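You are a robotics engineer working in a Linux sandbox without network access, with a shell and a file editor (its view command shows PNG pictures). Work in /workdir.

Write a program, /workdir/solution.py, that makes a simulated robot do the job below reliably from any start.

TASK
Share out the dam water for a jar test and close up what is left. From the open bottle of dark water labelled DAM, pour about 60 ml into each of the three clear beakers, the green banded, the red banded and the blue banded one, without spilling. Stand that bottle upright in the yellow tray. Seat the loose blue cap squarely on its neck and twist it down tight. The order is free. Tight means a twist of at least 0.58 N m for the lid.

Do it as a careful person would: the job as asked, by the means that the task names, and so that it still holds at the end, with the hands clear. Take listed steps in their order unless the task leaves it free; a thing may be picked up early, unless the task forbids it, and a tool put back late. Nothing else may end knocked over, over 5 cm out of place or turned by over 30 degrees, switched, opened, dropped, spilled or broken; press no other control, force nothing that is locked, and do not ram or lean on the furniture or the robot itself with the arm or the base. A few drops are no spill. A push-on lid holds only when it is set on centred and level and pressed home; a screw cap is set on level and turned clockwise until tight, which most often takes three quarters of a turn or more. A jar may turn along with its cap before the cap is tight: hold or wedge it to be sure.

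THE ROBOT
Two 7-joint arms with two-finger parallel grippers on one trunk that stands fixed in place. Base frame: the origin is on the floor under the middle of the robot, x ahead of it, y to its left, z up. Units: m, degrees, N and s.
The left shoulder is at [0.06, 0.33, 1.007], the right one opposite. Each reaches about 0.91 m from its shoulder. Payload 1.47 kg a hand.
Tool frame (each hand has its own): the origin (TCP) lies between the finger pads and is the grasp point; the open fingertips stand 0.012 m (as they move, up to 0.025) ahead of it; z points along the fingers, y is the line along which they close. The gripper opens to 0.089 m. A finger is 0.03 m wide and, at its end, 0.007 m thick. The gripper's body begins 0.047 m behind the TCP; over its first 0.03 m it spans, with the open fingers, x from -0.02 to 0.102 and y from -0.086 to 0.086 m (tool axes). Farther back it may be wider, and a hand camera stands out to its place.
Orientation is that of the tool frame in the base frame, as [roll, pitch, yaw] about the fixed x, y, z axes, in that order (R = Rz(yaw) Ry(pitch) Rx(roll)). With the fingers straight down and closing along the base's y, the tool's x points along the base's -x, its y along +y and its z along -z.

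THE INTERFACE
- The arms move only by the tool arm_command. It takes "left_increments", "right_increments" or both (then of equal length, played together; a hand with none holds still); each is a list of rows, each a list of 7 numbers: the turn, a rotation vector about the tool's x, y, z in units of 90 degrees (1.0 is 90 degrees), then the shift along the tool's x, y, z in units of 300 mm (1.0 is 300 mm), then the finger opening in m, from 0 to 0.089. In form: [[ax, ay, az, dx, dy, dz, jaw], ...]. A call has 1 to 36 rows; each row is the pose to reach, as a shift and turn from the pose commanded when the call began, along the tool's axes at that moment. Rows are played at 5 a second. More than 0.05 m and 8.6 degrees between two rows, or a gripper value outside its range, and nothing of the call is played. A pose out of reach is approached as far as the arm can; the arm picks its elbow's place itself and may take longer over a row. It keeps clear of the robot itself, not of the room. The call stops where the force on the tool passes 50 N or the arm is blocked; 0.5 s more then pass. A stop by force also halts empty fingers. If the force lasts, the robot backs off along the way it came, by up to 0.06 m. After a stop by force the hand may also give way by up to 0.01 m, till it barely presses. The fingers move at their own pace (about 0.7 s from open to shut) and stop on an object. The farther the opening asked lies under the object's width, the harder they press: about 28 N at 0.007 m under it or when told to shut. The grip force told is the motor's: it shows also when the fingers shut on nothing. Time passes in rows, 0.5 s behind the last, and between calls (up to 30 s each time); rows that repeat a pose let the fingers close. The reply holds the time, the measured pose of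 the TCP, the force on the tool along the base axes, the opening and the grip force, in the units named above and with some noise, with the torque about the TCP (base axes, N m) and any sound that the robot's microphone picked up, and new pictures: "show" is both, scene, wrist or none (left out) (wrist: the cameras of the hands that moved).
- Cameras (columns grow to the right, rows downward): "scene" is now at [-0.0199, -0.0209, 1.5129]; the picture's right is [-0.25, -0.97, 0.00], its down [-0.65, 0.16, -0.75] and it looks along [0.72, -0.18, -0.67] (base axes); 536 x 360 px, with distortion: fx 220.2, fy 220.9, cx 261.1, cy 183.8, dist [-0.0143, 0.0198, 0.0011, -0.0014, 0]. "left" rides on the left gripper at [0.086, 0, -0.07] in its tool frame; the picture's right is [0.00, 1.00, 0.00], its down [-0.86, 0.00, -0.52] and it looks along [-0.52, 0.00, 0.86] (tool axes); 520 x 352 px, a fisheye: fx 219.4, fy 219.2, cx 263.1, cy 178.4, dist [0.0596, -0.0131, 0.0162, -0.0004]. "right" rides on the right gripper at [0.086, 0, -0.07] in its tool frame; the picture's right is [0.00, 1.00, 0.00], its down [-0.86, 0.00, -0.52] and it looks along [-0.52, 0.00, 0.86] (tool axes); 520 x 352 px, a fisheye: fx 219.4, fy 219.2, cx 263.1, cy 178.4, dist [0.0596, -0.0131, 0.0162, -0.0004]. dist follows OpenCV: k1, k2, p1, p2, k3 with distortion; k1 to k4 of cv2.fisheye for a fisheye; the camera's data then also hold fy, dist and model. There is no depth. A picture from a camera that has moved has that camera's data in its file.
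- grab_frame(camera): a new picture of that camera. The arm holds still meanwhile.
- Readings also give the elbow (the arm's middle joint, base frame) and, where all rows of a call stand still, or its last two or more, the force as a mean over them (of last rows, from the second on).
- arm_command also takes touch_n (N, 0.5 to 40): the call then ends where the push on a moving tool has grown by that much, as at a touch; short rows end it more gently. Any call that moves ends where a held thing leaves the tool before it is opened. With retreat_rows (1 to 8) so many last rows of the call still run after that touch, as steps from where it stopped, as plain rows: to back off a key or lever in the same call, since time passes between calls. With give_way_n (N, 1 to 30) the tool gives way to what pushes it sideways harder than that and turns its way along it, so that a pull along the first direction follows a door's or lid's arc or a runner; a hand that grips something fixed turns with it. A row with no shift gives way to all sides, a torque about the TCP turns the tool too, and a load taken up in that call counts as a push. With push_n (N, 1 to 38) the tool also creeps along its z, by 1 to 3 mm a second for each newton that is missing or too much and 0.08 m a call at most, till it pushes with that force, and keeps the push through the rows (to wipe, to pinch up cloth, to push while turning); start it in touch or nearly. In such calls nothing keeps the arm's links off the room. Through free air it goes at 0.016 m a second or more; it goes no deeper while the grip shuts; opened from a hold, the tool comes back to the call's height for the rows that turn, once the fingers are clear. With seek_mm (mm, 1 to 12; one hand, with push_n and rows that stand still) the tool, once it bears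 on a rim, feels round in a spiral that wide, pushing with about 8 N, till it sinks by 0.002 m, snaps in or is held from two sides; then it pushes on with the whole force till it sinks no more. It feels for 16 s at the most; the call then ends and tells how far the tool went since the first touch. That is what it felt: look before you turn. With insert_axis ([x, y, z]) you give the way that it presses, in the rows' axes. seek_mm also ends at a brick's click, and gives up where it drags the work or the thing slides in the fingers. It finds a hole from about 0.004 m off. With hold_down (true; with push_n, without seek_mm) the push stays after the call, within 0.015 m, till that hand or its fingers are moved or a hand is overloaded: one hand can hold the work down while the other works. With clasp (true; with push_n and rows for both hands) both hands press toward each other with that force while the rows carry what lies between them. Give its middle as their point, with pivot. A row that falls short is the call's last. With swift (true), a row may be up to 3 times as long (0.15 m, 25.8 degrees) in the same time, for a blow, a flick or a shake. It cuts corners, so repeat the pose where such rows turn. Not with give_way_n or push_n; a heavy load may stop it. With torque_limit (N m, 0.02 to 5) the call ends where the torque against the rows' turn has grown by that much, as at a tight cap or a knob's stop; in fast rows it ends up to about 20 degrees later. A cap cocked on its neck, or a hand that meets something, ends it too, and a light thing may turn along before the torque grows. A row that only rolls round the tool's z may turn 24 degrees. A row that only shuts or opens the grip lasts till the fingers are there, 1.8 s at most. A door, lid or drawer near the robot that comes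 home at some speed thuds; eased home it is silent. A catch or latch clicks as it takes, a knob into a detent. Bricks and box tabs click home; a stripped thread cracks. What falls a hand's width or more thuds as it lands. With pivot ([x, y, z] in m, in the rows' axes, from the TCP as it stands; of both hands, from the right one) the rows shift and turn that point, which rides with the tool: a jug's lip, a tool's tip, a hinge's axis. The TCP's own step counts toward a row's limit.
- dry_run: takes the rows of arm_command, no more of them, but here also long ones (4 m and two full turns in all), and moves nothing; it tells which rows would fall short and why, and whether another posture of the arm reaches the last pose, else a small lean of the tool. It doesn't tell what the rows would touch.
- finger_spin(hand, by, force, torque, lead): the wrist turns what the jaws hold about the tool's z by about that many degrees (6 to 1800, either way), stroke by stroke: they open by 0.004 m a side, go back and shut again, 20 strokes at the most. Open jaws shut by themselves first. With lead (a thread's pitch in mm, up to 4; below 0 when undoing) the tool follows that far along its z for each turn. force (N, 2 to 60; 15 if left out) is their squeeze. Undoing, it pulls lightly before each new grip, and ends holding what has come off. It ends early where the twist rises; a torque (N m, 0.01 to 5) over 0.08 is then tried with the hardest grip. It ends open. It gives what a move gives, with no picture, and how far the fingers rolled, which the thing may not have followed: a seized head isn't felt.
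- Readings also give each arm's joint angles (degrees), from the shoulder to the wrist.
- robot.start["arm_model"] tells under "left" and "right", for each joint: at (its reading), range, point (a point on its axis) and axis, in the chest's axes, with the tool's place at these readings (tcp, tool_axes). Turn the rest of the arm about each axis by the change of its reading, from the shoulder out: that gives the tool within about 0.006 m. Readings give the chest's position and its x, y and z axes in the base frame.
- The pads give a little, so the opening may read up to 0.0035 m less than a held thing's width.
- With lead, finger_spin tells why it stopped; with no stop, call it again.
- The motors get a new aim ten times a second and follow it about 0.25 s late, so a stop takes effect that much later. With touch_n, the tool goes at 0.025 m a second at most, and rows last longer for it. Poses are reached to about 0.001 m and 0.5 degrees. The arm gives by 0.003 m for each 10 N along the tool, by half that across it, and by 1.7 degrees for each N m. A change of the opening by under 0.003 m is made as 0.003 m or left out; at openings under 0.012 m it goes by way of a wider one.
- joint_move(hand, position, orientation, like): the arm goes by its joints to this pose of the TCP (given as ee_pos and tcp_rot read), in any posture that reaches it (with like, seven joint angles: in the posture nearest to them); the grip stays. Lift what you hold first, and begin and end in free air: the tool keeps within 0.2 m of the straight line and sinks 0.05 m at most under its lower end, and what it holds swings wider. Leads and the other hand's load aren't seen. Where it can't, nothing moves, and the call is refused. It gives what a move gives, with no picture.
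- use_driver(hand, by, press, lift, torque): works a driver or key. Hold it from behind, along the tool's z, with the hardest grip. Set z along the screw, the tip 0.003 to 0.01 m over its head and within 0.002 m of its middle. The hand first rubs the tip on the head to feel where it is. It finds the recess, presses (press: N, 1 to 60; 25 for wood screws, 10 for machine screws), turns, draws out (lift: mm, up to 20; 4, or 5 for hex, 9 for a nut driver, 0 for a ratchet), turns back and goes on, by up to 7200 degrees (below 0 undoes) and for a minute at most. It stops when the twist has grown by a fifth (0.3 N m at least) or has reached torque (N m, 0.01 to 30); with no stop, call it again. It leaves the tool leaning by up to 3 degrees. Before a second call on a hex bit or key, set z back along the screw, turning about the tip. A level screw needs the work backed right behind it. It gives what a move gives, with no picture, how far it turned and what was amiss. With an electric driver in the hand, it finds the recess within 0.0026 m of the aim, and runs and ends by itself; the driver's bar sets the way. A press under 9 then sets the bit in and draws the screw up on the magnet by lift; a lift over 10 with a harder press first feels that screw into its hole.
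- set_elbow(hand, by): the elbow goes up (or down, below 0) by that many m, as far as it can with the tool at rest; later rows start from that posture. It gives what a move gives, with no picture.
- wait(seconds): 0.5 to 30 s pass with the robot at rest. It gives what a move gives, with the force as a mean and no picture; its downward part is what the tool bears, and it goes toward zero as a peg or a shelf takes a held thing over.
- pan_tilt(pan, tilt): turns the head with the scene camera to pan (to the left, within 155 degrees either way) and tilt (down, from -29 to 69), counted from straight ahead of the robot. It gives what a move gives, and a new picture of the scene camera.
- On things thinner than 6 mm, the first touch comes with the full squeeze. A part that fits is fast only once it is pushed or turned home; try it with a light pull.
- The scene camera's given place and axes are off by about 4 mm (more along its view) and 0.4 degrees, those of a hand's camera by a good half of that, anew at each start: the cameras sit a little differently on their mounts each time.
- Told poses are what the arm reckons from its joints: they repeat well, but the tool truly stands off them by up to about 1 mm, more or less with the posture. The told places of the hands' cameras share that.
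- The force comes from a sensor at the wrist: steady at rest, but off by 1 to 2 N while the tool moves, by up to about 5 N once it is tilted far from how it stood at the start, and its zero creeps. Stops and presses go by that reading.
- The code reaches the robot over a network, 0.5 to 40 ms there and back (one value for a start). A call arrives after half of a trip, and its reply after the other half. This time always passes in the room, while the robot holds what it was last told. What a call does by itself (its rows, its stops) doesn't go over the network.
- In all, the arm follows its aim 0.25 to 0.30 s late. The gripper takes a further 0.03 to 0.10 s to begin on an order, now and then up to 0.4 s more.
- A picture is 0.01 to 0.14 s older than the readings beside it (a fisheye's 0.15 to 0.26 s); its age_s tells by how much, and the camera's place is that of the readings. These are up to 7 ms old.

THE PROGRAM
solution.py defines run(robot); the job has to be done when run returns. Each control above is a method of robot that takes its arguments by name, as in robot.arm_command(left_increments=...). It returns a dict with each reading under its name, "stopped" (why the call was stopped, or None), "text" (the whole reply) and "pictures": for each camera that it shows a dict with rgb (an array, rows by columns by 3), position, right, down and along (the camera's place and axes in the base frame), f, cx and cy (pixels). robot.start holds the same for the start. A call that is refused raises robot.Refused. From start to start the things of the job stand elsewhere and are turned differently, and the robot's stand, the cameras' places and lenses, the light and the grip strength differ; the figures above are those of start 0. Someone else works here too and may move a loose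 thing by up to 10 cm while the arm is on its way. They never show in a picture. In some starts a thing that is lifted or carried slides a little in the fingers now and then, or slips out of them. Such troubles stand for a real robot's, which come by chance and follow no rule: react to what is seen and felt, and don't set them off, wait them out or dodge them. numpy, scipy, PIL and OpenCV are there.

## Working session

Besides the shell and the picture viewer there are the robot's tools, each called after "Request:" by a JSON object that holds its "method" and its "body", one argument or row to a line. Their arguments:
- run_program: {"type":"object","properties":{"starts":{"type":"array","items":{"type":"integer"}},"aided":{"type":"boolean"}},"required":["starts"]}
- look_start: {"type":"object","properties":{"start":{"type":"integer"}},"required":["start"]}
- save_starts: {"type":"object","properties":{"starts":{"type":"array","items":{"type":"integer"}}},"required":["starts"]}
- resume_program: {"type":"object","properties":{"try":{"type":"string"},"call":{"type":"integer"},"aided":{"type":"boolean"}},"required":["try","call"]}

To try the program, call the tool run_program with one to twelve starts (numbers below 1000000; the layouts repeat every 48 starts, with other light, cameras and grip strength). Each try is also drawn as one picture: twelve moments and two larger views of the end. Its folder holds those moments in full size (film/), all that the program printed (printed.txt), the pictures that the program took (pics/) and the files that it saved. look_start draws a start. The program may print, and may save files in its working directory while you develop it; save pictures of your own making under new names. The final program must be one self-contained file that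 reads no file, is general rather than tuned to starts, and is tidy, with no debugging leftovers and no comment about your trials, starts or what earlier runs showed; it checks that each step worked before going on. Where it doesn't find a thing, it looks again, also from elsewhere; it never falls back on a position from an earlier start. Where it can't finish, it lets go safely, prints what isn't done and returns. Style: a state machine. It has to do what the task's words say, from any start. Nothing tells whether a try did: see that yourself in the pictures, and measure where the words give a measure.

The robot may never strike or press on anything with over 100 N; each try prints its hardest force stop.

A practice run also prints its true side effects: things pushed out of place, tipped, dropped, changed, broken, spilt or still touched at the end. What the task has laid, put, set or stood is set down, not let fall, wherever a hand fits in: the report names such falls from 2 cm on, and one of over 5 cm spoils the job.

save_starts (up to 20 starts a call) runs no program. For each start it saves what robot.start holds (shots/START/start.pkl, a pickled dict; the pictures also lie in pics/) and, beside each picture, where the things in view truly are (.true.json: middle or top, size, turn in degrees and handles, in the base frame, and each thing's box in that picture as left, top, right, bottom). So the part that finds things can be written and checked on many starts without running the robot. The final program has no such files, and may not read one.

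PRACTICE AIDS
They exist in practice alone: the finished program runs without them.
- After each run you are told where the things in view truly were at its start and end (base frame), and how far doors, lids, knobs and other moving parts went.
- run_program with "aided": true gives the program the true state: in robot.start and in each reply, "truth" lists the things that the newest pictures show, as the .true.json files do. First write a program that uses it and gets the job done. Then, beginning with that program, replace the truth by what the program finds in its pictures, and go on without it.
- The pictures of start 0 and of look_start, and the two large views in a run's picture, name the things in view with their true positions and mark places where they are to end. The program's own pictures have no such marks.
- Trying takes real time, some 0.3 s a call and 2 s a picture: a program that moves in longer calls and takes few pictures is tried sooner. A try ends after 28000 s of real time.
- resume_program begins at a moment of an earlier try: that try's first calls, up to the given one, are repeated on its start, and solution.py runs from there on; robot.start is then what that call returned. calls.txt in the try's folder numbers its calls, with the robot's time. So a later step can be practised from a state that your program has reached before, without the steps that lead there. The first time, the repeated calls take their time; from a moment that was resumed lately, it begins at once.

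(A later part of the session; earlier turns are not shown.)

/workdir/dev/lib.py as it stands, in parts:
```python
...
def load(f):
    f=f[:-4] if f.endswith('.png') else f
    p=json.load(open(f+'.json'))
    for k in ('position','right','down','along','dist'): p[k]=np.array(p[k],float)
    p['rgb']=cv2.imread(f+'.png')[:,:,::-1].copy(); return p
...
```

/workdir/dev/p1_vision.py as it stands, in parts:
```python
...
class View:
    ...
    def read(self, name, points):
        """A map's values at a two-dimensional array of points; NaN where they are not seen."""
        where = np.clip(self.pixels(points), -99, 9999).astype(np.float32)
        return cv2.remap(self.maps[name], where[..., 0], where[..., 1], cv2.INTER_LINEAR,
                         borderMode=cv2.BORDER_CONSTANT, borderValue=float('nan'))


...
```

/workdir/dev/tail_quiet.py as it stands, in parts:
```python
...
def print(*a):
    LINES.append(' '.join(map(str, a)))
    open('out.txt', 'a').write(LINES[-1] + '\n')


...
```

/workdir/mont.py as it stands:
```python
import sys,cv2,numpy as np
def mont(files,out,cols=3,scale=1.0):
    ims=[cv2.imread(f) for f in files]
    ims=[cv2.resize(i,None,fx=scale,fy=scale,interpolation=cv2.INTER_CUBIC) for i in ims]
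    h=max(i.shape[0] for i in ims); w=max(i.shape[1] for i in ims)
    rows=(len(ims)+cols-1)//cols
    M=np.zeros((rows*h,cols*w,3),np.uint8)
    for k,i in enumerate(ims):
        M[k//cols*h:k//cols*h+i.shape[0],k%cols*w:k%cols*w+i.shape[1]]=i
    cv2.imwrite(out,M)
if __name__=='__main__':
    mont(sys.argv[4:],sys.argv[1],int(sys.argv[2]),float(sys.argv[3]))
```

```bash
cd /workdir/dev; cat p5_job.py | head -420
```

```text
# --------------------------------------------------------------------------- the job

VIEWPOINTS = (((0.47, 0.28, 1.18), 35), ((0.53, 0.16, 1.20), 45), ((0.53, 0.50, 1.20), 45))
PARKED = ((0.38, 0.58, 1.20), 35)
BURST, SMALL = 0.65, 20  # a burst aims at this part of the water that is missing, or at all of a small amount
TOUCH, PULL = 4, 8      # the forces that tell that a load stands, and that the cap is fast on the neck
SNUG, TWIST = 0.2, 0.72  # the torques (N m) for running the cap down and for twisting it home
HANDING_OVER = -4.5     # the worth of an errand that has to be left to the other hand
LEAST_THREAD = 100      # a cap that binds after fewer degrees is cocked
VISITS = {'survey': 10, 'recover': 10, 'take_bottle': 14, 'pour': 30, 'set_down': 10}   # else 6 each


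Station = namedtuple('Station', 'worth capper grips')


def mirrored(hand, spot):
    """A pose that is given for the left hand as place and dip, for either hand."""
    (x, y, z), dip = spot
    return Pose(np.array([x, hand.side * y, z]), tool_frame(0, dip))


def best_worth(plans):
    return plans[0].worth if plans else -math.inf


def best_at_places(plans):
    """The best worth among the plans for each place."""
    return {tuple(plan.detail.place): plan.worth for plan in reversed(plans)}


def true_centre(looks, height):
    """A circle's place from two looks (tool pose, eye, place as seen) with the tool rolled between.

    The camera sits a little off its told place.  That error turns with the tool; the circle doesn't.
    """
    design, seen = [], []
    for pose, eye, place in looks:
        sight = above(place, height) - eye
        onto_level = np.eye(3) - np.outer(sight, UP) / sight[2]
        design.append(np.c_[np.eye(2), (onto_level @ pose.R)[:2, :2]])
        seen.append(place)
    fit = np.linalg.solve(np.concatenate(design), np.concatenate(seen))
    return fit[:2], float(np.linalg.norm(fit[2:]))


class Job:
    """The state machine: each state is a method that does one step and names the next state."""

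    def __init__(self, robot):
        self.robot = robot
        self.hands = [Hand(robot, 'right'), Hand(robot, 'left')]
        self.room = Room()
        self.shares = dict.fromkeys(BEAKERS, 0.0)
        self.water, self.gauged = KEPT[1], False    # until some of it is gauged, the most there can be
        self.cap, self.turned = 'loose', 0.0
        self.views, self.bad_spots = [], []
        self.carrier = self.capper = self.cap_grips = None

    def run(self):
        state, visits = 'survey', Counter()
        while state != 'finish':
            visits[state] += 1
            state = self.attempt(state if visits[state] <= VISITS.get(state, 6) else 'give_up')
        self.report()

    def attempt(self, state):
        print(state)
        try:
            return getattr(self, state)()
        except (Stuck, self.robot.Refused) as trouble:
            print(f'  {trouble}')
            if isinstance(trouble, NoWay) and state in ('steady_bottle', 'seat_cap', 'tighten'):
                self.bad_spots.append(self.room.places['bottle'])
            return 'recover'

    def report(self):
        missing = [f'the {beaker} beaker has {self.shares[beaker]:.0f} ml' for beaker in self.unfilled()]
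        missing += [] if self.cap == 'tight' else ['the cap is not tight']
        missing += [] if self.in_tray() else ['the bottle is not in the tray']
        print('Not done: ' + '; '.join(missing) if missing else 'Done.')

    # ----- what is known

    def unfilled(self):
        return [beaker for beaker in BEAKERS if self.shares[beaker] < SHARE - 8]

    def in_tray(self):
        places = self.room.places
        return 'bottle' in places and 'tray' in places and self.room.beyond_tray(places['bottle']) < -0.04

    def other(self, hand):
        return self.hands[1 - self.hands.index(hand)]

    def next_step(self):
        """The state that goes on with the job while both hands are empty."""
        if self.unfilled():
            return 'take_bottle'
        if self.cap == 'tight':
            return 'finish' if self.in_tray() else 'take_bottle'
        stations = self.capping_stations([self.room.places['bottle']])
        if not stations:
            return 'take_bottle'
        _, self.capper, self.cap_grips = stations.popitem()[1]
        return 'take_cap' if self.cap == 'loose' else 'steady_bottle'

    # ----- looking

    def view(self, hand):
        """A hand's picture; a slide of the carried bottle that it shows counts as a change of the room."""
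        view = View(hand.picture(), hand.balls())
        if hand.has_slid(view.pic) and hand.load == 'bottle':
            self.room.changes += 1
        return view

    def drum(self):
        return 'bottle' if self.cap == 'loose' else 'closed'

    def take_in(self, view):
        """Note the things that stand in a view; their sightings by name."""
        room, seen = self.room, {}

        def note(name, sighted):
            if sighted:
                seen[name] = sighted
                room.note(name, sighted)

        for colour, sighted in see_beakers(view, room.strip(), room.places).items():
            note(colour, sighted)
        if 'bottle' in room.places or all(hand.load != 'bottle' for hand in self.hands):
            note('bottle', see_blue(view, room.strip(), self.drum(), room.places))
        if self.cap == 'loose' and all(hand.load != 'cap' for hand in self.hands):
            note('cap', see_blue(view, room.strip(), 'cap', room.places))
        note('tray', see_tray([view], room.strip(), 0.62))
        return seen

    def look(self, hand):
        return self.take_in(self.view(hand))

    def sees_change(self, hand):
        """Look; whether a thing has been moved or the carried bottle has slid."""
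        changes = self.room.changes
        self.look(hand)
        return self.room.changes != changes

    def still_there(self, hand, name, place, within):
        """Look; whether a thing is seen within a distance of its place and nothing has been moved."""
        changes = self.room.changes
        seen = self.look(hand).get(name)
        if seen is None:
            raise Stuck(f'the {name} is not in sight')
        self.room.places[name] = seen.place
        return self.room.changes == changes and apart(seen.place, place) < within

    # ----- planning

    def imagine(self, hand, ways, jaw, **load):
        return foresee(self.room, hand, ways, 'there', jaw, **load)

    def plan(self, hand, ways, start, jaw, touches):
        """The best way from where the hand is, or None.  A way that keeps failing yields to others."""
        ways = (way._replace(bonus=way.bonus - 2 * hand.repeats(way.route[-1])) for way in ways)
        plans = foresee(self.room, hand, ways, start, jaw, hand.load, hand.grip, touches, self.other(hand))
        return next((plan for plan in plans[:6] if start == 'swing' or hand.reaches(plan.route)), None)

    def plan_approach(self, hand, ways, jaw, touches):
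        """Swing a parked hand near a thing and look at it; then the best of its ways from there."""
        if hand.load is None and hand.pose.p[2] > BENCH + FREE_H - 0.01:
            plan = self.plan(hand, ways(), 'swing', jaw, touches)
            if plan:
                with contextlib.suppress(self.robot.Refused):
                    hand.swing(plan.route[0], plan.posture)
                self.look(hand)
        plan = self.plan(hand, ways(), 'here', jaw, touches)
        if plan is None:
            raise NoWay(f'the {hand.name} hand has no clear way to the {touches[0]}')
        if hand.load is None and hand.jaw != jaw:
            hand.set_jaw(jaw)
        hand.goals.append(plan.route[-1])
        return plan

    def free_spots(self):
        """Places on the front of the bench with room round them, away from where a step has failed."""
        room = self.room
        others = [place for name, place in room.places.items() if name != 'tray'] + self.bad_spots
        spots = itertools.product(room.edge + np.array([0.045, 0.075, 0.11, 0.15, 0.20]), np.arange(-0.40, 0.45, 0.035))
        return [spot for spot in spots
                if room.beyond_tray(spot) > 0.055 and all(apart(spot, place) > 0.095 for place in others)]

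    def grasp_worths(self, hand, spots, grips, lift):
        ways = (way for spot in spots for way in ways_to_grasp(hand, spot, grips, lift))
        return best_at_places(self.imagine(hand, ways, OPEN, touches=('bottle',)))

    def capping_stations(self, spots):
        """The spots where one hand can cap the bottle while the other steadies it.

        If there is none, then those where a leaning hand can at least seat the cap.
        """
        stations = self.stations_for(spots, CAP_GRIPS)
        return stations or (self.stations_for(spots, CAP_GRIPS[-1:]) if self.cap == 'loose' else {})

    def stations_for(self, spots, grips):
        stations = {}
        for capper in self.hands:
            fetch = 0.0
            if self.cap == 'loose':
                ways = ways_from_above(capper, self.room.places['cap'], CAP_H, 0.0, grips)
                fetch = best_worth(self.imagine(capper, ways, CAP_JAW, touches=('cap',)))
            if fetch == -math.inf:
                continue
            near = [spot for spot in spots if apart(spot, capper.model.points[0]) < 0.85
                    and all(apart(spot, bad) > 0.05 for bad in self.bad_spots)]
            ways = (way for spot in near
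                    for way in ways_from_above(capper, spot, CLOSED_H + CAP_H, CLOSED_H, grips[:1]))
            caps = best_at_places(self.imagine(capper, ways, CAP_JAW, touches=('bottle',)))
            for spot, hold in self.grasp_worths(self.other(capper), caps, STEADY_GRIPS, 0.0).items():
                station = Station(fetch + caps[spot] + hold, capper, grips)
                if spot not in stations or station.worth > stations[spot].worth:
                    stations[spot] = station
        return stations

    def pouring_ways(self, hand, grip, beaker):
        last = tilt_keeping(self.water + self.shares[beaker] - SHARE - (25 if self.gauged else 85))
        return ways_to_pour(hand, grip, beaker, self.room.places[beaker], last)

    def tray_ways(self, hand, grip):
        x, y, yaw = self.room.places['tray']
        for offset in itertools.product((0.0, -0.035, 0.035), (0.0, -0.02, 0.02)):
            place = (x, y) + turn(UP, yaw)[:2, :2] @ offset
            yield from ways_to_set(hand, grip, place, TRAY_FLOOR, -15 * math.hypot(*offset))

    def pouring_worth(self, hand, beaker):
        grip = CARRY_GRIPS[0][0]
        return best_worth(self.imagine(hand, self.pouring_ways(hand, grip, beaker), 2 * BOTTLE_R,
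                                       load='bottle', grip=grip, touches=(beaker,)))

    def fitness(self, hand):
        """How well a hand can take the bottle and do with it what is left to do."""
        grasps = self.grasp_worths(hand, [self.room.places['bottle']], CARRY_GRIPS, CARRY_H)
        errands = [self.pouring_worth(hand, beaker) for beaker in self.unfilled()]
        if self.cap == 'tight':
            grip = CARRY_GRIPS[0][0]
            errands.append(best_worth(self.imagine(hand, self.tray_ways(hand, grip), OPEN,
                                                   load='bottle', grip=grip, touches=('bottle',))))
        return max(grasps.values(), default=-math.inf) + sum(max(worth, HANDING_OVER) for worth in errands)

    # ----- parts of steps

    def park(self, hand):
        hand.swing(mirrored(hand, PARKED))

    def back_off(self, hand):
        """Draw a hand back: by the way it came to the bottle, else along its fingers, up and towards its shoulder."""
        if hand.load is None:
            hand.let_go()
        if hand.way_in and np.linalg.norm(hand.pose.p - hand.way_in[-1].p) < 0.01:
            hand.move(*hand.way_in[-2::-1])
            return
        if hand.pose.p[2] < BENCH + 0.17:
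            hand.move(shifted(hand.pose, -hand.pose.R[:, 2] * 0.04), within=1.0)
        for height, inward, aside in ((0.17, 0.03, 0.0), (FREE_H + 0.02, 0.07, 0.06)):
            pose = hand.pose
            if pose.p[2] < BENCH + height:
                by = np.array([0, hand.side * aside, 0]) - heading(hand.bearing(pose.p)) * inward
                hand.move(Pose(above(pose.p + by, height), pose.R), within=1.0)

    def grasp_bottle(self, hand, grips, lift):
        """Bring the open fingers round the bottle, looking on the way; the plan, or None if it has moved."""
        places = self.room.places
        plan = self.plan_approach(hand, lambda: ways_to_grasp(hand, places['bottle'], grips, lift), OPEN, ('bottle',))
        high, near, at, _ = plan.route
        hand.move(high)
        if not self.still_there(hand, 'bottle', plan.detail.place, 0.012):
            return None
        frame = Pose(above(places['bottle'], 0.0), at.R @ plan.detail.grip.R.T)
        changes = self.room.changes
        for pose, step in ((near, 0.03), (at, 0.015)):
            hand.move(shifted(pose, frame.p - above(plan.detail.place, 0.0)), step=step)
            view = self.view(hand)
            self.take_in(view)
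            lie = see_held(view.pic, frame, self.drum())
            if lie is None or np.linalg.norm(lie.shift) > 0.016 or self.room.changes != changes:
                hand.move(near, high)
                return None
            frame = shifted(frame, frame.R @ lie.shift * (1, 1, 0))
        hand.way_in = [high, near, hand.pose]
        return plan

    def come_over(self, hand, name, top, height, grips):
        """Centre the hand over a round thing by two looks; (pose to go down to, grip), or None."""
        places = self.room.places
        plan = self.plan_approach(hand, lambda: ways_from_above(hand, places[name], top, height, grips),
                                  CAP_JAW, (name,))
        high, first, second, near, at = plan.route

        def aimed(pose):
            return shifted(pose, np.r_[places[name] - plan.detail.place, 0])

        looks = []
        for route in ((high, first), (second,)):
            hand.move(*map(aimed, route), rest=2)
            if not self.still_there(hand, name, places[name], 0.012):
                hand.move(high)
                return None
            looks.append((hand.pose, hand.eye(), places[name]))
        places[name], error = true_centre(looks, top)
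        if error > 0.008:
            hand.move(high)
            return None
        grip = hand.grip if hand.load else plan.detail.grip
        at = shifted(aimed(at), at.R @ grip.R.T @ (grip.p - plan.detail.grip.p))
        hand.move(shifted(at, near.p - plan.route[-1].p), step=0.02, rest=2)
        return at, grip

    def find_lying(self):
        """The frame of the closed bottle on its side, by the survey's views and then from right over its cap."""
        room = self.room
        cap = see_fallen_cap(self.views, room.strip(), 0.002, room.places['blue'])
        if cap is None or self.cap != 'tight':
            raise Stuck('not found: bottle')
        hand = self.hands[int(cap[1] > 0)]
        self.park(self.other(hand))
        axes = tool_frame(hand.bearing(cap), 60)
        hand.swing(Pose(above(cap, 0.30) - axes @ CAMERA, axes))
        view = self.view(hand)
        cap = see_fallen_cap([view], around(cap, 0.045), 0.001, room.places['blue'])
        if cap is None:
            raise Stuck('the fallen bottle is not in sight')

        def likelihood(frame):      # the body is on the side of the cap where it has room, and where it shows
            body = np.array([(*frame.p + frame.R[:, 2] * height, BOTTLE_R / 2) for height in (0.02, 0.05, 0.08)])
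            return np.min(list(room.gaps(body).values())) > 0, body_contrast(view, frame)

        return max((lying(cap, cap[2] + half_turn) for half_turn in (0, 180)), key=likelihood)

    def put_down(self, hand, plan):
        """Carry the load to a plan's place, lower it by touch until it stands, let go and leave.

        The hand looks shortly before the place and right over it, and gives the plan up (False)
        if things are no longer as it thought.
        """
        over, at, near, high = plan.route
        load, place = hand.load, plan.detail.place
        hand.goals.append(high)
        on_way = [pose for pose in between(hand.pose, over, 0.02, 5) if apart(pose.p, over.p) > 0.2]
        for pose in (*on_way[-1:], over):
            hand.move(pose, step=0.02)
            if self.sees_change(hand):
                return False
        hand.move(shifted(at, UP * (TRAY_H + 0.006)), step=0.02)
        stands = hand.feel(-TRAY_H - 0.018, TOUCH) or hand.feel(-SINK, TOUCH)
        if not stands or hand.pose.p[2] > at.p[2] + (0.010 if hand.drum else SINK):
            self.bad_spots.append(place)
            hand.move(over)
            raise Stuck(f'the {load} finds no footing')
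        hand.let_go()
        self.room.note(load, Sighting(place, 1.0))
        hand.move(near, high)
        self.look(hand)
        return True

    # ----- the states

    def survey(self):
        """Find everything anew with both hands' cameras, from more viewpoints if need be."""
        room = self.room = Room()
        wanted = {'bottle', 'tray', *BEAKERS} | ({'cap'} if self.cap == 'loose' else set())
        self.views = []
        for viewpoint in VIEWPOINTS:
            for hand in self.hands:
                hand.swing(mirrored(hand, viewpoint))
            views = [self.view(hand) for hand in self.hands]
            self.views += views
            room.edge = room.edge or see_bench_edge(views)
            for view in views:
                self.take_in(view)
            tray = see_tray(views, room.strip(), 0.55)
            if tray:
                room.note('tray', tray)
            missing = sorted(wanted - set(room.places))
            if not missing:
                return self.next_step()
        if missing == ['bottle']:
            return 'pick_up_fallen'
        raise Stuck('not found: ' + ', '.join(missing))

    def take_bottle(self):
        """Pick the bottle up with the hand that can do most with it."""
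        hand = self.carrier = max(self.hands, key=self.fitness)
        self.park(self.other(hand))
        plan = self.grasp_bottle(hand, CARRY_GRIPS, CARRY_H)
        if plan is None:
            return 'take_bottle'
        hand.close_on('bottle', plan.detail.grip, self.drum())
        self.room.forget('bottle')
        hand.move(shifted(hand.pose, UP * CARRY_H), step=0.015)
        self.look(hand)
        return 'pour' if self.unfilled() else 'stand_in_tray' if self.cap == 'tight' else 'set_down'

    def pour(self):
        """Give one beaker its share, taking the hardest one in reach first, while the tilt is least."""
        hand, places = self.carrier, self.room.places
        hand.check_grip()
        plans = [self.plan(hand, self.pouring_ways(hand, hand.grip, beaker), 'here', hand.width, (beaker,))
                 for beaker in self.unfilled()]
        if not all(plans):      # the bottle has to change hands: leave to the other one what it does better
            plans = [plan for plan in plans
                     if plan and plan.worth > self.pouring_worth(self.other(hand), plan.detail.beaker) - 0.5]
        plan = min(plans, key=lambda plan: plan.worth, default=None)
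        if plan is None:
            return 'set_down'
        spout, (upright, peek) = plan.detail, plan.route[:2]
        aimed = places[spout.beaker]
        hand.goals.append(plan.route[-1])
        hand.move(upright, peek, step=0.02, swing=5)
        try:
            if self.still_there(hand, spout.beaker, aimed, 0.012):
                self.fill(hand, spout)
        finally:
```

```bash
cd /workdir/dev; sed -n 420,520p p5_job.py; cat ../runs/056_start3095/calls.txt | head -60; ls ../runs/056_start3095/pics | head -60
```

```text
        finally:
            if hand.load:
                hand.move(peek, upright, step=0.02)
        return 'pour'

    def fill(self, hand, spout):
        """Pour in bursts; after each the bottle is tipped back and the water in the beaker is read."""
        beaker, place = spout.beaker, self.room.places[spout.beaker]
        tilt = TILTS[0]

        def tip(to, swing):
            nonlocal tilt
            tilts = np.linspace(tilt, to, max(1, math.ceil(abs(to - tilt) / swing)) + 1)[1:]
            hand.move(*(tipped(hand.grip, place, spout, each) for each in tilts), swing=8)
            tilt = to

        hand.move(tipped(hand.grip, place, spout, tilt), step=0.02, swing=5)
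        try:
            tip(np.clip(tilt_keeping(self.water) - 10, tilt, GAUGE_TILT), 4)
            if self.sees_change(hand):
                return
            for _ in range(8):
                before = self.shares[beaker]
                wanted = min(SHARE - before, max(BURST * (SHARE - before), SMALL))
                if wanted < 4:
                    break
                steepest = tilt_keeping(self.water - wanted - lagging(wanted))
                tip(max(tilt, tilt_keeping(self.water + 10)), 4)
                tip(steepest, 1.2)
                hand.wait(DWELL)
                tip(min(steepest - 10, GAUGE_TILT), 4)
                hand.wait(1.5)
                picture = hand.picture()
                seen = see_water(View(picture, hand.balls()), place)
                poured = wanted if seen is None else max(seen - before, 0.0)
                self.shares[beaker] += poured
                self.water -= poured
                print(f'  the {beaker} beaker has {self.shares[beaker]:.0f} ml')
                if hand.has_slid(picture) or seen is None:
                    break
                self.learn(poured, steepest)
        finally:
            if hand.load:
                tip(TILTS[0], 5)

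    def learn(self, poured, steepest):
        """What is left in the bottle follows from a burst's tilt and, once water has run, from the sum too."""
        by_tilt = kept_at(steepest) + lagging(poured)
        self.water = (by_tilt + self.water) / 2 if self.gauged else by_tilt
        self.gauged = self.gauged or poured > 8

    def set_down(self):
        """Stand the bottle on the bench where it can be capped, or else where the other hand can take it."""
        hand, spots = self.carrier, self.free_spots()
        if self.unfilled() or self.cap == 'tight':
            worths = self.grasp_worths(self.other(hand), spots, CARRY_GRIPS[:1], CARRY_H)
        else:
            worths = {spot: station.worth for spot, station in self.capping_stations(spots).items()}
        ways = (way for spot, worth in worths.items() for way in ways_to_set(hand, hand.grip, spot, bonus=worth))
        plan = self.plan(hand, ways, 'here', OPEN, ('bottle',))
        if plan is None:
            raise Stuck('no place to set the bottle down')
        return self.next_step() if self.put_down(hand, plan) else 'set_down'

    def take_cap(self):
        """Pick the cap up squarely and hold it ready beside the bottle."""
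        hand = self.capper
        self.park(self.other(hand))
        found = self.come_over(hand, 'cap', CAP_H, 0.0, self.cap_grips)
        if found is None:
            return self.next_step()
        at, grip = found
        hand.move(at, step=0.008, rest=2)
        hand.close_on('cap', grip, 'cap')
        self.room.forget('cap')
        plan = self.plan(hand, ways_to_wait(hand, grip, self.room.places['bottle']), 'here', hand.width, ('cap',))
        if plan is None:
            raise Stuck('no way to carry the cap')
        hand.move(*plan.route, step=0.02)
        return 'steady_bottle'

    def steady_bottle(self):
        """Hold the standing bottle low down, so that it can't shift or turn under the cap."""
        hand = self.other(self.capper)
        if self.capper.load is None:
            self.park(self.capper)
        plan = self.grasp_bottle(hand, STEADY_GRIPS, 0.0)
        if plan is None:
            return 'steady_bottle'
        hand.close_on('bottle', plan.detail.grip)
        return 'seat_cap' if self.cap == 'loose' else 'tighten'

    def seat_cap(self):
        """Lower the cap onto the neck and press it on; if it stays on the rim, feel round for the fit."""
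        hand = self.capper
        hand.check_grip()
        found = self.come_over(hand, 'bottle', RING_H, SEATED_H, ((hand.grip, 0.0),))
        if found is None:
            return 'seat_cap'
        clear, down = shifted(hand.pose, UP * 0.02), (-UP @ hand.pose.R).tolist()
        hand.move(shifted(found[0], UP * (MOUTH_H - SEATED_H + 0.004)), step=0.005, rest=2)
1 3.9 s joint_move
2 7.8 s joint_move
3 7.8 s grab_frame
4 7.9 s grab_frame
5 12.6 s joint_move
6 15.7 s joint_move
7 15.7 s grab_frame
8 16.2 s dry_run
9 17.9 s arm_command
10 17.9 s grab_frame
11 20.1 s arm_command
12 20.1 s grab_frame
13 22.5 s arm_command
14 22.6 s grab_frame
15 24.6 s arm_command
16 24.6 s grab_frame
17 26.8 s arm_command
18 26.9 s grab_frame
19 27.6 s dry_run
20 27.8 s dry_run
21 28.1 s dry_run
22 33.7 s arm_command
23 33.7 s grab_frame
24 35.5 s arm_command
25 36.4 s arm_command
26 36.5 s grab_frame
27 37.8 s arm_command
28 43.0 s arm_command
29 46.0 s wait
30 47.4 s arm_command
31 49.4 s wait
32 49.4 s grab_frame
33 50.7 s arm_command
34 53.1 s arm_command
35 56.1 s wait
36 57.4 s arm_command
37 59.5 s wait
38 59.5 s grab_frame
39 60.8 s arm_command
40 62.9 s arm_command
41 65.9 s wait
42 67.3 s arm_command
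43 69.3 s wait
44 69.3 s grab_frame
45 70.6 s arm_command
46 72.2 s arm_command
47 75.2 s wait
48 76.7 s arm_command
49 78.8 s wait
50 78.8 s grab_frame
51 80.1 s arm_command
52 81.4 s arm_command
53 84.5 s wait
54 86.0 s arm_command
55 88.0 s wait
56 88.0 s grab_frame
57 89.3 s arm_command
58 90.7 s arm_command
59 93.7 s wait
60 95.2 s arm_command
000_left.json
000_left.png
000_right.json
000_right.png
000_scene.json
000_scene.png
004_right.json
004_right.png
005_left.json
005_left.png
009_right.json
009_right.png
012_right.json
012_right.png
014_right.json
014_right.png
017_right.json
017_right.png
019_right.json
019_right.png
021_right.json
021_right.png
028_right.json
028_right.png
031_right.json
031_right.png
039_right.json
039_right.png
046_right.json
046_right.png
054_right.json
054_right.png
061_right.json
061_right.png
069_right.json
069_right.png
076_right.json
076_right.png
084_right.json
084_right.png
087_right.json
087_right.png
095_right.json
095_right.png
102_right.json
102_right.png
108_right.json
108_right.png
112_right.json
112_right.png
119_right.json
119_right.png
126_right.json
126_right.png
132_right.json
132_right.png
134_right.json
134_right.png
140_right.json
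140_right.png
```

View /workdir/runs/056_start3095/film.png

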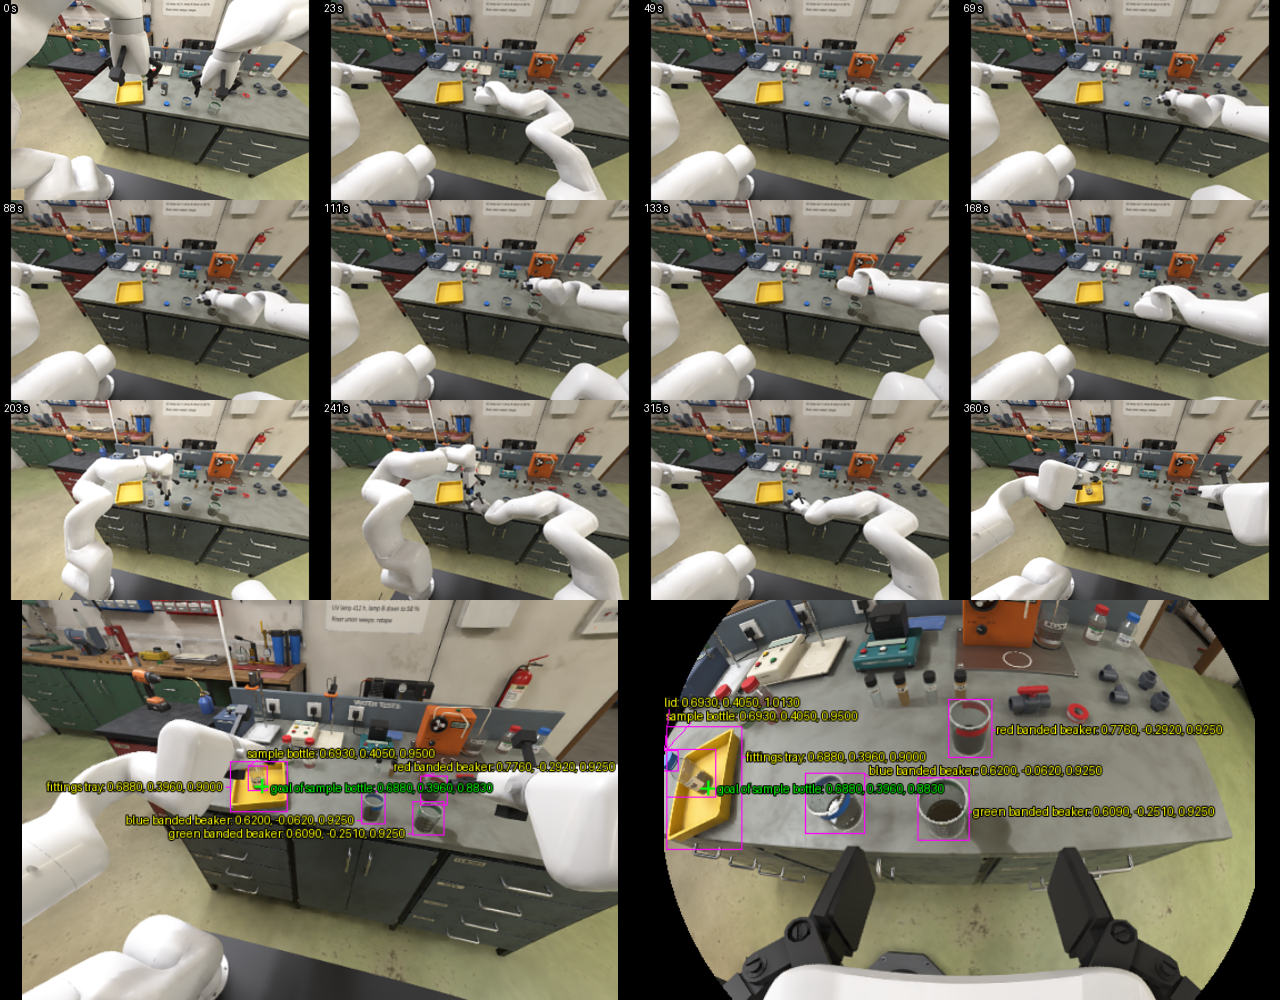

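```bash
cd /workdir/runs/056_start3095/pics; python3 /workdir/mont.py /tmp/m.png 3 1.0 028_right.png 031_right.png 039_right.png 046_right.png 054_right.png 061_right.png 069_right.png 076_right.png 084_right.png; cd /workdir/dev; cat t_drop.py; cat t_wet.py
```

```text
from lib import *
from scipy import ndimage as ni
res=[]
for run in sys.argv[2:]:
    s=int(run.split('start')[-1]); T=truth(s%48); fs=[f for f in sorted(glob.glob(run+'/pics/*.png')) if '/000_' not in f]
    pours={}
    for f in fs:
        j=json.load(open(f[:-4]+'.json'))
        for k in ('position','right','down','along'): j[k]=np.array(j[k])
        fr=frame_of(j,CARRY_GRIPS[0][0]); tilt=math.degrees(math.acos(np.clip(fr.R[2,2],-1,1)))
        if 50<tilt<80 and abs(tool_of(j).R[2,1])>.4:
            ax=fr.R[:,2]; tw=ax*(1,1,0); tw/=np.linalg.norm(tw); dn=np.cross(ax,np.cross(ax,UP)); dn/=np.linalg.norm(dn)
            lip=fr.p+ax*MOUTH_H+dn*NECK_R
            b=min(BEAKERS,key=lambda b:apart(T[b],lip))
            if apart(T[b],lip)<0.03: pours.setdefault(b,[]).append((tilt,tw,lip-above(T[b],BEAKER_H),tool_of(j).R[:,2]))
    A=[View(load(f),own_balls(load(f),0.089)) for f in fs[:2]]; B=[View(load(f),own_balls(load(f),0.089)) for f in fs[-2:]]
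    for n,(b,ps) in enumerate(pours.items()):
        tilt,tw,lip,z=ps[min(1,len(ps)-1)]; side=np.cross(UP,tw)
        u,v=np.meshgrid(np.arange(-.11,.111,.002),np.arange(.11,-.111,-.002)); G=above(T[b],0)+u[...,None]*tw+v[...,None]*side
        ds=[]
        for va,vb in zip(A,B):
            d=vb.read('light',G)-va.read('light',G); d-=np.nanmedian(d) if np.isfinite(d).any() else 0
            for view in (va,vb):
                for name,(r,h) in (*((c,(0.042,.095)) for c in BEAKERS),('bottle',(.04,.14)),('cap',(.03,.02))):
                    if name not in T: continue
                    for hh in np.linspace(0,h,10):
                        Q=G+(view.eye-G)*hh/(view.eye[2]-BENCH); d[np.hypot(Q[...,0]-T[name][0],Q[...,1]-T[name][1])<r]=np.nan
            if np.linalg.norm(above(T[b],0)-va.eye)>0.68: d[:]=np.nan
            ds.append(d)
        ds.sort(key=lambda d:-np.isfinite(d).sum()); d=np.where(np.isnan(ds[0]),ds[1],ds[0])
        res.append((os.path.basename(run),b,n,tilt,lip@tw,lip@side,lip[2],d))
pickle.dump(res,open(sys.argv[1],'wb'))
from lib import *
tiles=[]
for run in sys.argv[2:]:
    s=int(run.split('start')[-1]); T=truth(s%48); fs=[f for f in sorted(glob.glob(run+'/pics/*.png')) if '/000_' not in f]
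    box=(0.54,0.90,-0.66,0.5); G=grid(box,0.002,0.0); acc=[]
    for a,b in zip(fs[:2],fs[-2:]):
        va,vb=(View(load(f),own_balls(load(f),0.089)) for f in (a,b))
        d=vb.read('light',G)-va.read('light',G); d-=np.nanmedian(d)
        far=np.linalg.norm(G-va.eye,axis=-1)>0.55; d[far]=np.nan
        acc.append(d)
    d=np.where(np.isnan(acc[0]),acc[1],np.where(np.isnan(acc[1]),acc[0],np.where(G[...,1]<0,acc[0],acc[1])))
    im=np.clip(128+np.nan_to_num(d)*400,0,255).astype(np.uint8)[::-1,::-1]; im=cv2.cvtColor(cv2.resize(im,(406,126),interpolation=cv2.INTER_AREA),cv2.COLOR_GRAY2BGR)
    cv2.putText(im,str(s),(2,13),0,.5,(0,255,255)); tiles.append(cv2.copyMakeBorder(im,0,3,0,3,0))
while len(tiles)%3: tiles.append(tiles[0]*0)
cv2.imwrite(sys.argv[1],np.vstack([np.hstack(tiles[k:k+3]) for k in range(0,len(tiles),3)]))
```

View /tmp/m.png

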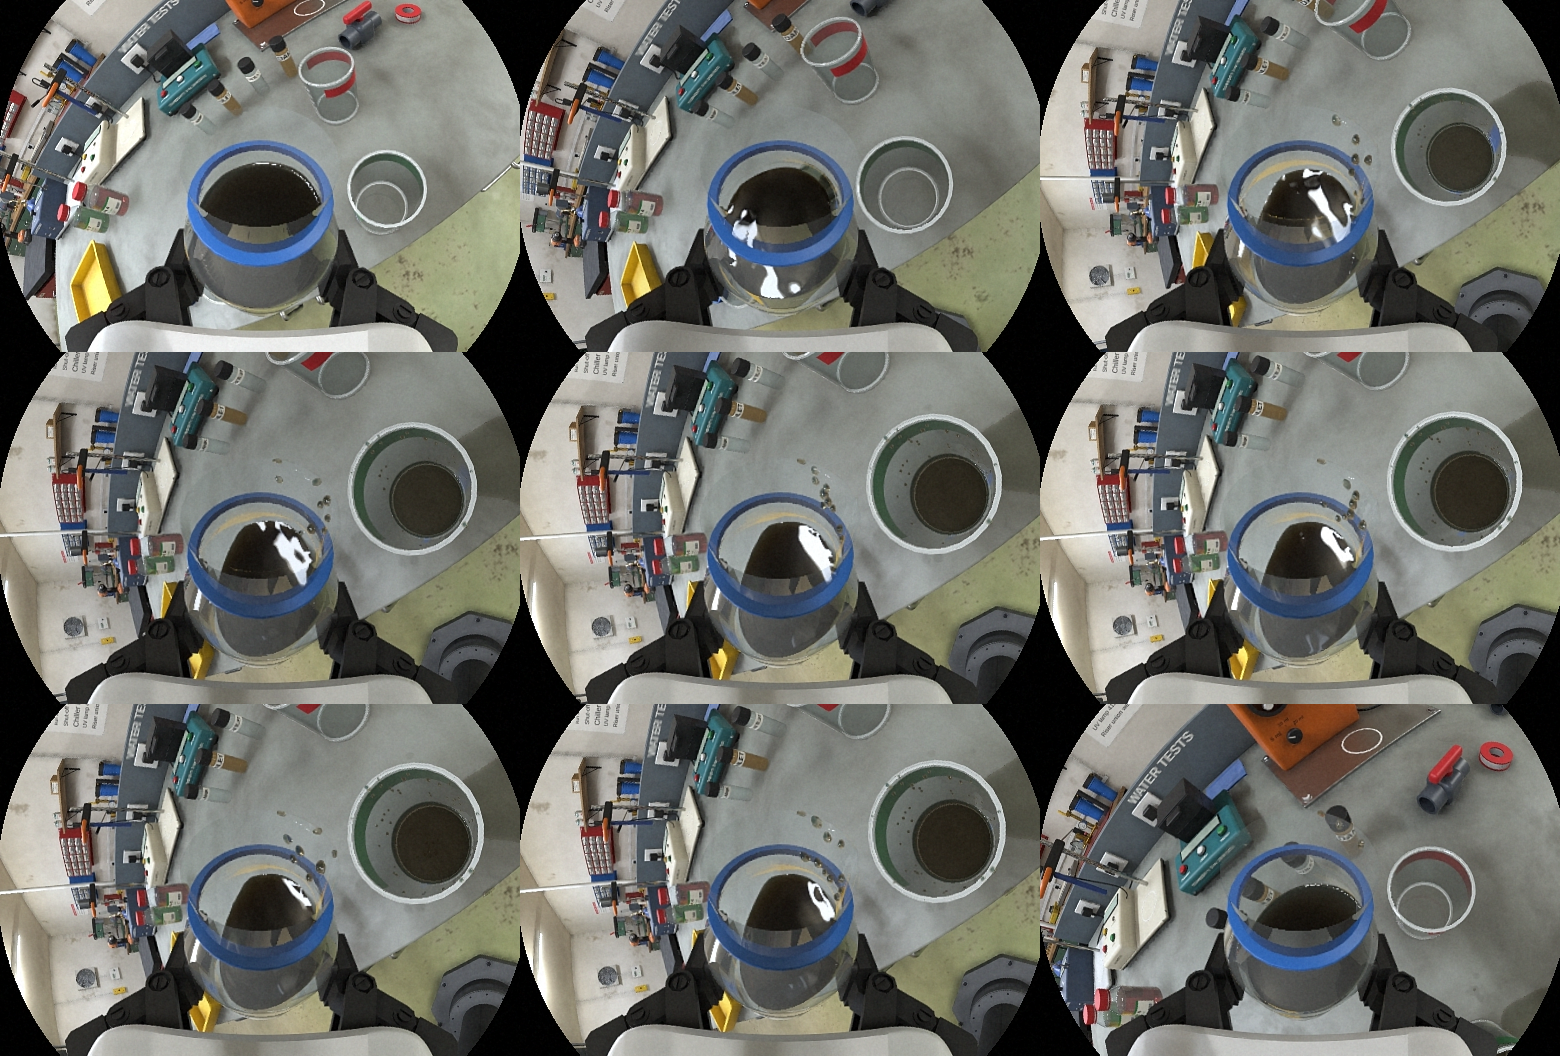

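```bash
cd /workdir/runs/056_start3095/pics; ls *.png | tail -4; L=$(ls *right.png | tail -1); python3 /workdir/mont.py /tmp/m.png 2 1.6 004_right.png $L; cd /workdir/dev; python3 t_wet.py /tmp/wet.png ../runs/056_start*
```

```text
231_left.png
237_left.png
240_right.png
241_left.png
```

View /tmp/m.png

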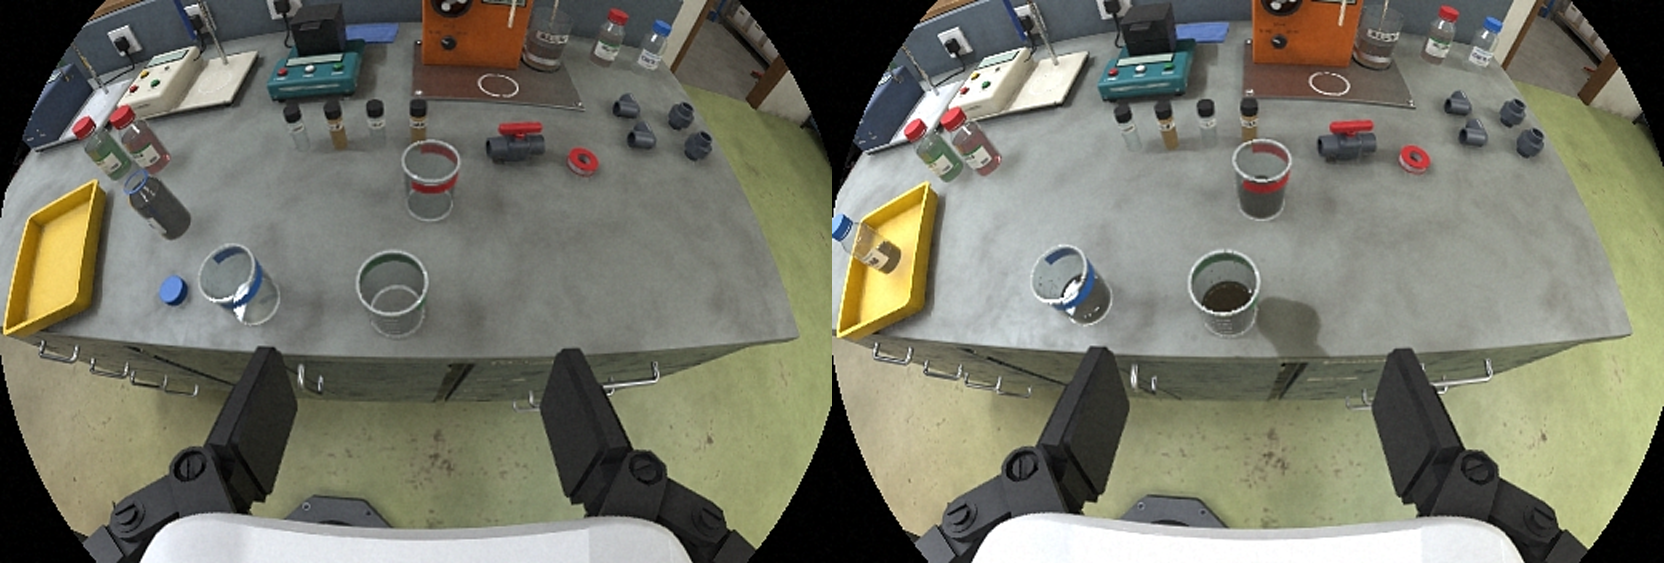

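View /tmp/wet.png

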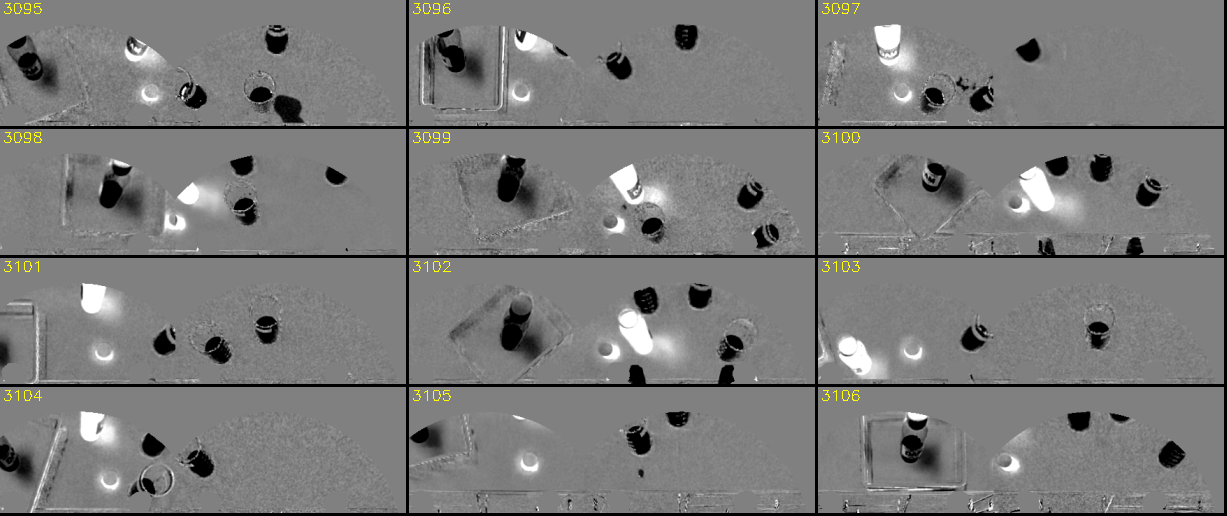

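```bash
cd /workdir/dev; python3 t_drop.py /tmp/d.pkl ../runs/056_start* ../runs/055_start* ../runs/052_start*; python3 - <<'E'
import pickle,numpy as np,cv2
r=pickle.load(open('/tmp/d.pkl','rb'))
for x in r:
    if x[2]==0: print(x[0],x[1],x[2],'tilt %.0f along %.0f side %.0f h %.0f'%(x[3],x[4]*1e3,x[5]*1e3,x[6]*1e3), open('/workdir/runs/'+x[0]+'/printed.txt').read().split('has ')[1].split()[0])
E
cat lib.py; ls; cat tail_measure.py; cat mkdev.sh
```

```text
056_start3095 green 0 tilt 59 along -9 side -0 h 78 32
056_start3096 green 0 tilt 62 along -7 side -1 h 52 14
056_start3097 green 0 tilt 61 along -6 side 1 h 53 17
056_start3098 green 0 tilt 61 along -4 side 1 h 56 slid
056_start3099 green 0 tilt 62 along -8 side 3 h 51 10
056_start3100 blue 0 tilt 62 along -9 side -1 h 53 10
056_start3101 red 0 tilt 62 along -8 side 3 h 73 10
056_start3102 red 0 tilt 62 along -7 side -2 h 53 13
056_start3103 red 0 tilt 62 along -5 side -0 h 52 10
056_start3104 red 0 tilt 62 along -7 side -0 h 73 13
056_start3105 red 0 tilt 62 along -9 side 3 h 73 left
056_start3106 green 0 tilt 66 along 1 side -10 h 88 slid
055_start3083 blue 0 tilt 62 along -4 side 3 h 52 14
055_start3084 red 0 tilt 62 along -7 side -1 h 71 9
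055_start3085 green 0 tilt 62 along -8 side 1 h 72 12
055_start3086 red 0 tilt 62 along -9 side 3 h 72 12
055_start3087 blue 0 tilt 62 along -7 side 2 h 52 11
055_start3088 red 0 tilt 62 along -8 side -1 h 52 14
055_start3089 red 0 tilt 62 along -7 side 1 h 72 11
055_start3090 green 0 tilt 62 along -6 side 0 h 73 15
055_start3091 blue 0 tilt 62 along -8 side -0 h 51 11
055_start3092 red 0 tilt 62 along -6 side -3 h 52 9
055_start3093 red 0 tilt 62 along -9 side 2 h 52 12
055_start3094 red 0 tilt 61 along -6 side 4 h 83 slid
052_start3071 blue 0 tilt 62 along -5 side 2 h 52 11
052_start3072 blue 0 tilt 62 along -7 side 2 h 53 slid
052_start3073 red 0 tilt 62 along -10 side 1 h 72 11
052_start3074 blue 0 tilt 62 along -6 side -0 h 72 10
052_start3075 red 0 tilt 62 along -11 side -0 h 53 13
052_start3076 red 0 tilt 62 along -8 side -1 h 73 12
052_start3077 red 0 tilt 62 along -7 side -0 h 72 11
052_start3078 blue 0 tilt 61 along -6 side -2 h 53 23
052_start3079 red 0 tilt 62 along -6 side 4 h 52 11
052_start3080 red 0 tilt 62 along -9 side -3 h 73 10
052_start3081 red 0 tilt 62 along -7 side 2 h 72 10
052_start3082 red 0 tilt 62 along -7 side 0 h 53 14
import json,glob,sys,time,pickle,os
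from truth import truth
for f in ('p0_head.py','p1_vision.py','p2_model.py','p3_ways.py','p4_hand.py','p5_job.py'):
    exec(compile(open('/workdir/dev/'+f).read(),f,'exec'))
np.set_printoptions(precision=4,suppress=True,linewidth=160)
def load(f):
    f=f[:-4] if f.endswith('.png') else f
    p=json.load(open(f+'.json'))
    for k in ('position','right','down','along','dist'): p[k]=np.array(p[k],float)
    p['rgb']=cv2.imread(f+'.png')[:,:,::-1].copy(); return p
def tool_of(p):
    C=np.array([[0,1,0],[-0.8563,0,-0.5166],[-0.5166,0,0.8563]]).T
    R=np.array([p['right'],p['down'],p['along']]).T@C.T
    R=Rotation.from_matrix(R).as_matrix()
    return Pose(p['position']-R@CAMERA,R)
def frame_of(p,grip):
    t=tool_of(p); A=t.R@grip.R.T; return Pose(t.p-A@grip.p,A)
def own_balls(p,w,load=None,grip=None):
    t=tool_of(p); B=np.r_[fingertip_balls(w),hand_balls(w),load_balls(load,grip)]; B[:,:3]=B[:,:3]@t.R.T+t.p; return B
def draw(p,pts,col=(0,255,0),im=None,sc=2):
    if im is None: im=cv2.resize(p['rgb'][:,:,::-1].copy(),None,fx=sc,fy=sc,interpolation=cv2.INTER_CUBIC)
    for u,v in View(p).pixels(pts): 
        if abs(u)<2000 and abs(v)<2000: cv2.circle(im,(int((u+.5)*sc),int((v+.5)*sc)),1,col,-1)
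    return im
base.py
cam.py
clean_v1.py
clean_v2.py
clean_v3.py
clean_v4.py
clean_v5.py
clean_v6.py
clean_v7.py
clean_v8.py
clean_v9.py
dbg.py
e1.py
e2.py
e3.py
e4.py
e5.py
e6.py
ed.py
edges.json
edges.py
iktest.py
kin.py
lg.py
lib.py
lint.py
mall.sh
mk.sh
mkdev.sh
mkdump.sh
mock.py
p0_head.py
p1_vision.py
p2_model.py
p3_ways.py
p4_hand.py
p5_job.py
plot.py
side.py
side2.py
sv.py
t_2032.py
t_2051.py
t_audit.py
t_b.py
t_blue.py
t_cmp.py
t_drop.py
t_end.py
t_ev.py
t_fall.py
t_fall2.py
t_fall3.py
t_fall4.py
t_fall5.py
t_false.py
t_fill.py
t_g.py
t_g2.py
t_gauge.py
t_gv.py
t_held.py
t_lean.py
t_lean2.py
t_lean3.py
t_look.py
t_seat.py
t_side.py
t_slide.py
t_slip.py
t_slip2.py
t_survey.py
t_thin.py
t_thin2.py
t_tilt.py
t_tray.py
t_w.py
t_wet.py
t_wide.py
t_x.py
tail_cal.py
tail_cock.py
tail_dump.py
tail_fallen.py
tail_log.py
tail_measure.py
tail_model.py
tail_quiet.py
tail_shift.py
tail_tip.py
tail_unscrew.py
tail_weigh.py
tools.py
truth.py


def run(robot):
    job = Job(robot)
    job.cap, job.shares = 'tight', dict.fromkeys(BEAKERS, 60.0)
    job.survey()
    for beaker in BEAKERS:
        place = job.room.places[beaker]
        hand = job.hands[int(place[1] > 0)]
        job.park(job.other(hand))
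        axes, out = tool_frame(hand.bearing(place), 60), []
        for k, (dx, dy) in enumerate(((-0.05, 0), (-0.035, 0.04), (-0.035, -0.04), (-0.06, 0.02))):
            pose = Pose(above(place + (dx, dy), 0.265) - axes @ CAMERA, axes)
            hand.swing(shifted(pose, UP * 0.04)) if k == 0 else None
            hand.move(pose, rest=3)
            seen = see_water(job.view(hand), place)
            out.append(seen and round(seen, 1))
        hand.move(shifted(hand.pose, UP * 0.05))
        print(beaker, out)
#!/bin/bash
cd /workdir/dev; cat p0_head.py p1_vision.py p2_model.py p3_ways.py p4_hand.py p5_job.py "$@" > /workdir/solution.py; python3 -m pyflakes /workdir/solution.py 2>/dev/null; wc -l /workdir/solution.py
```

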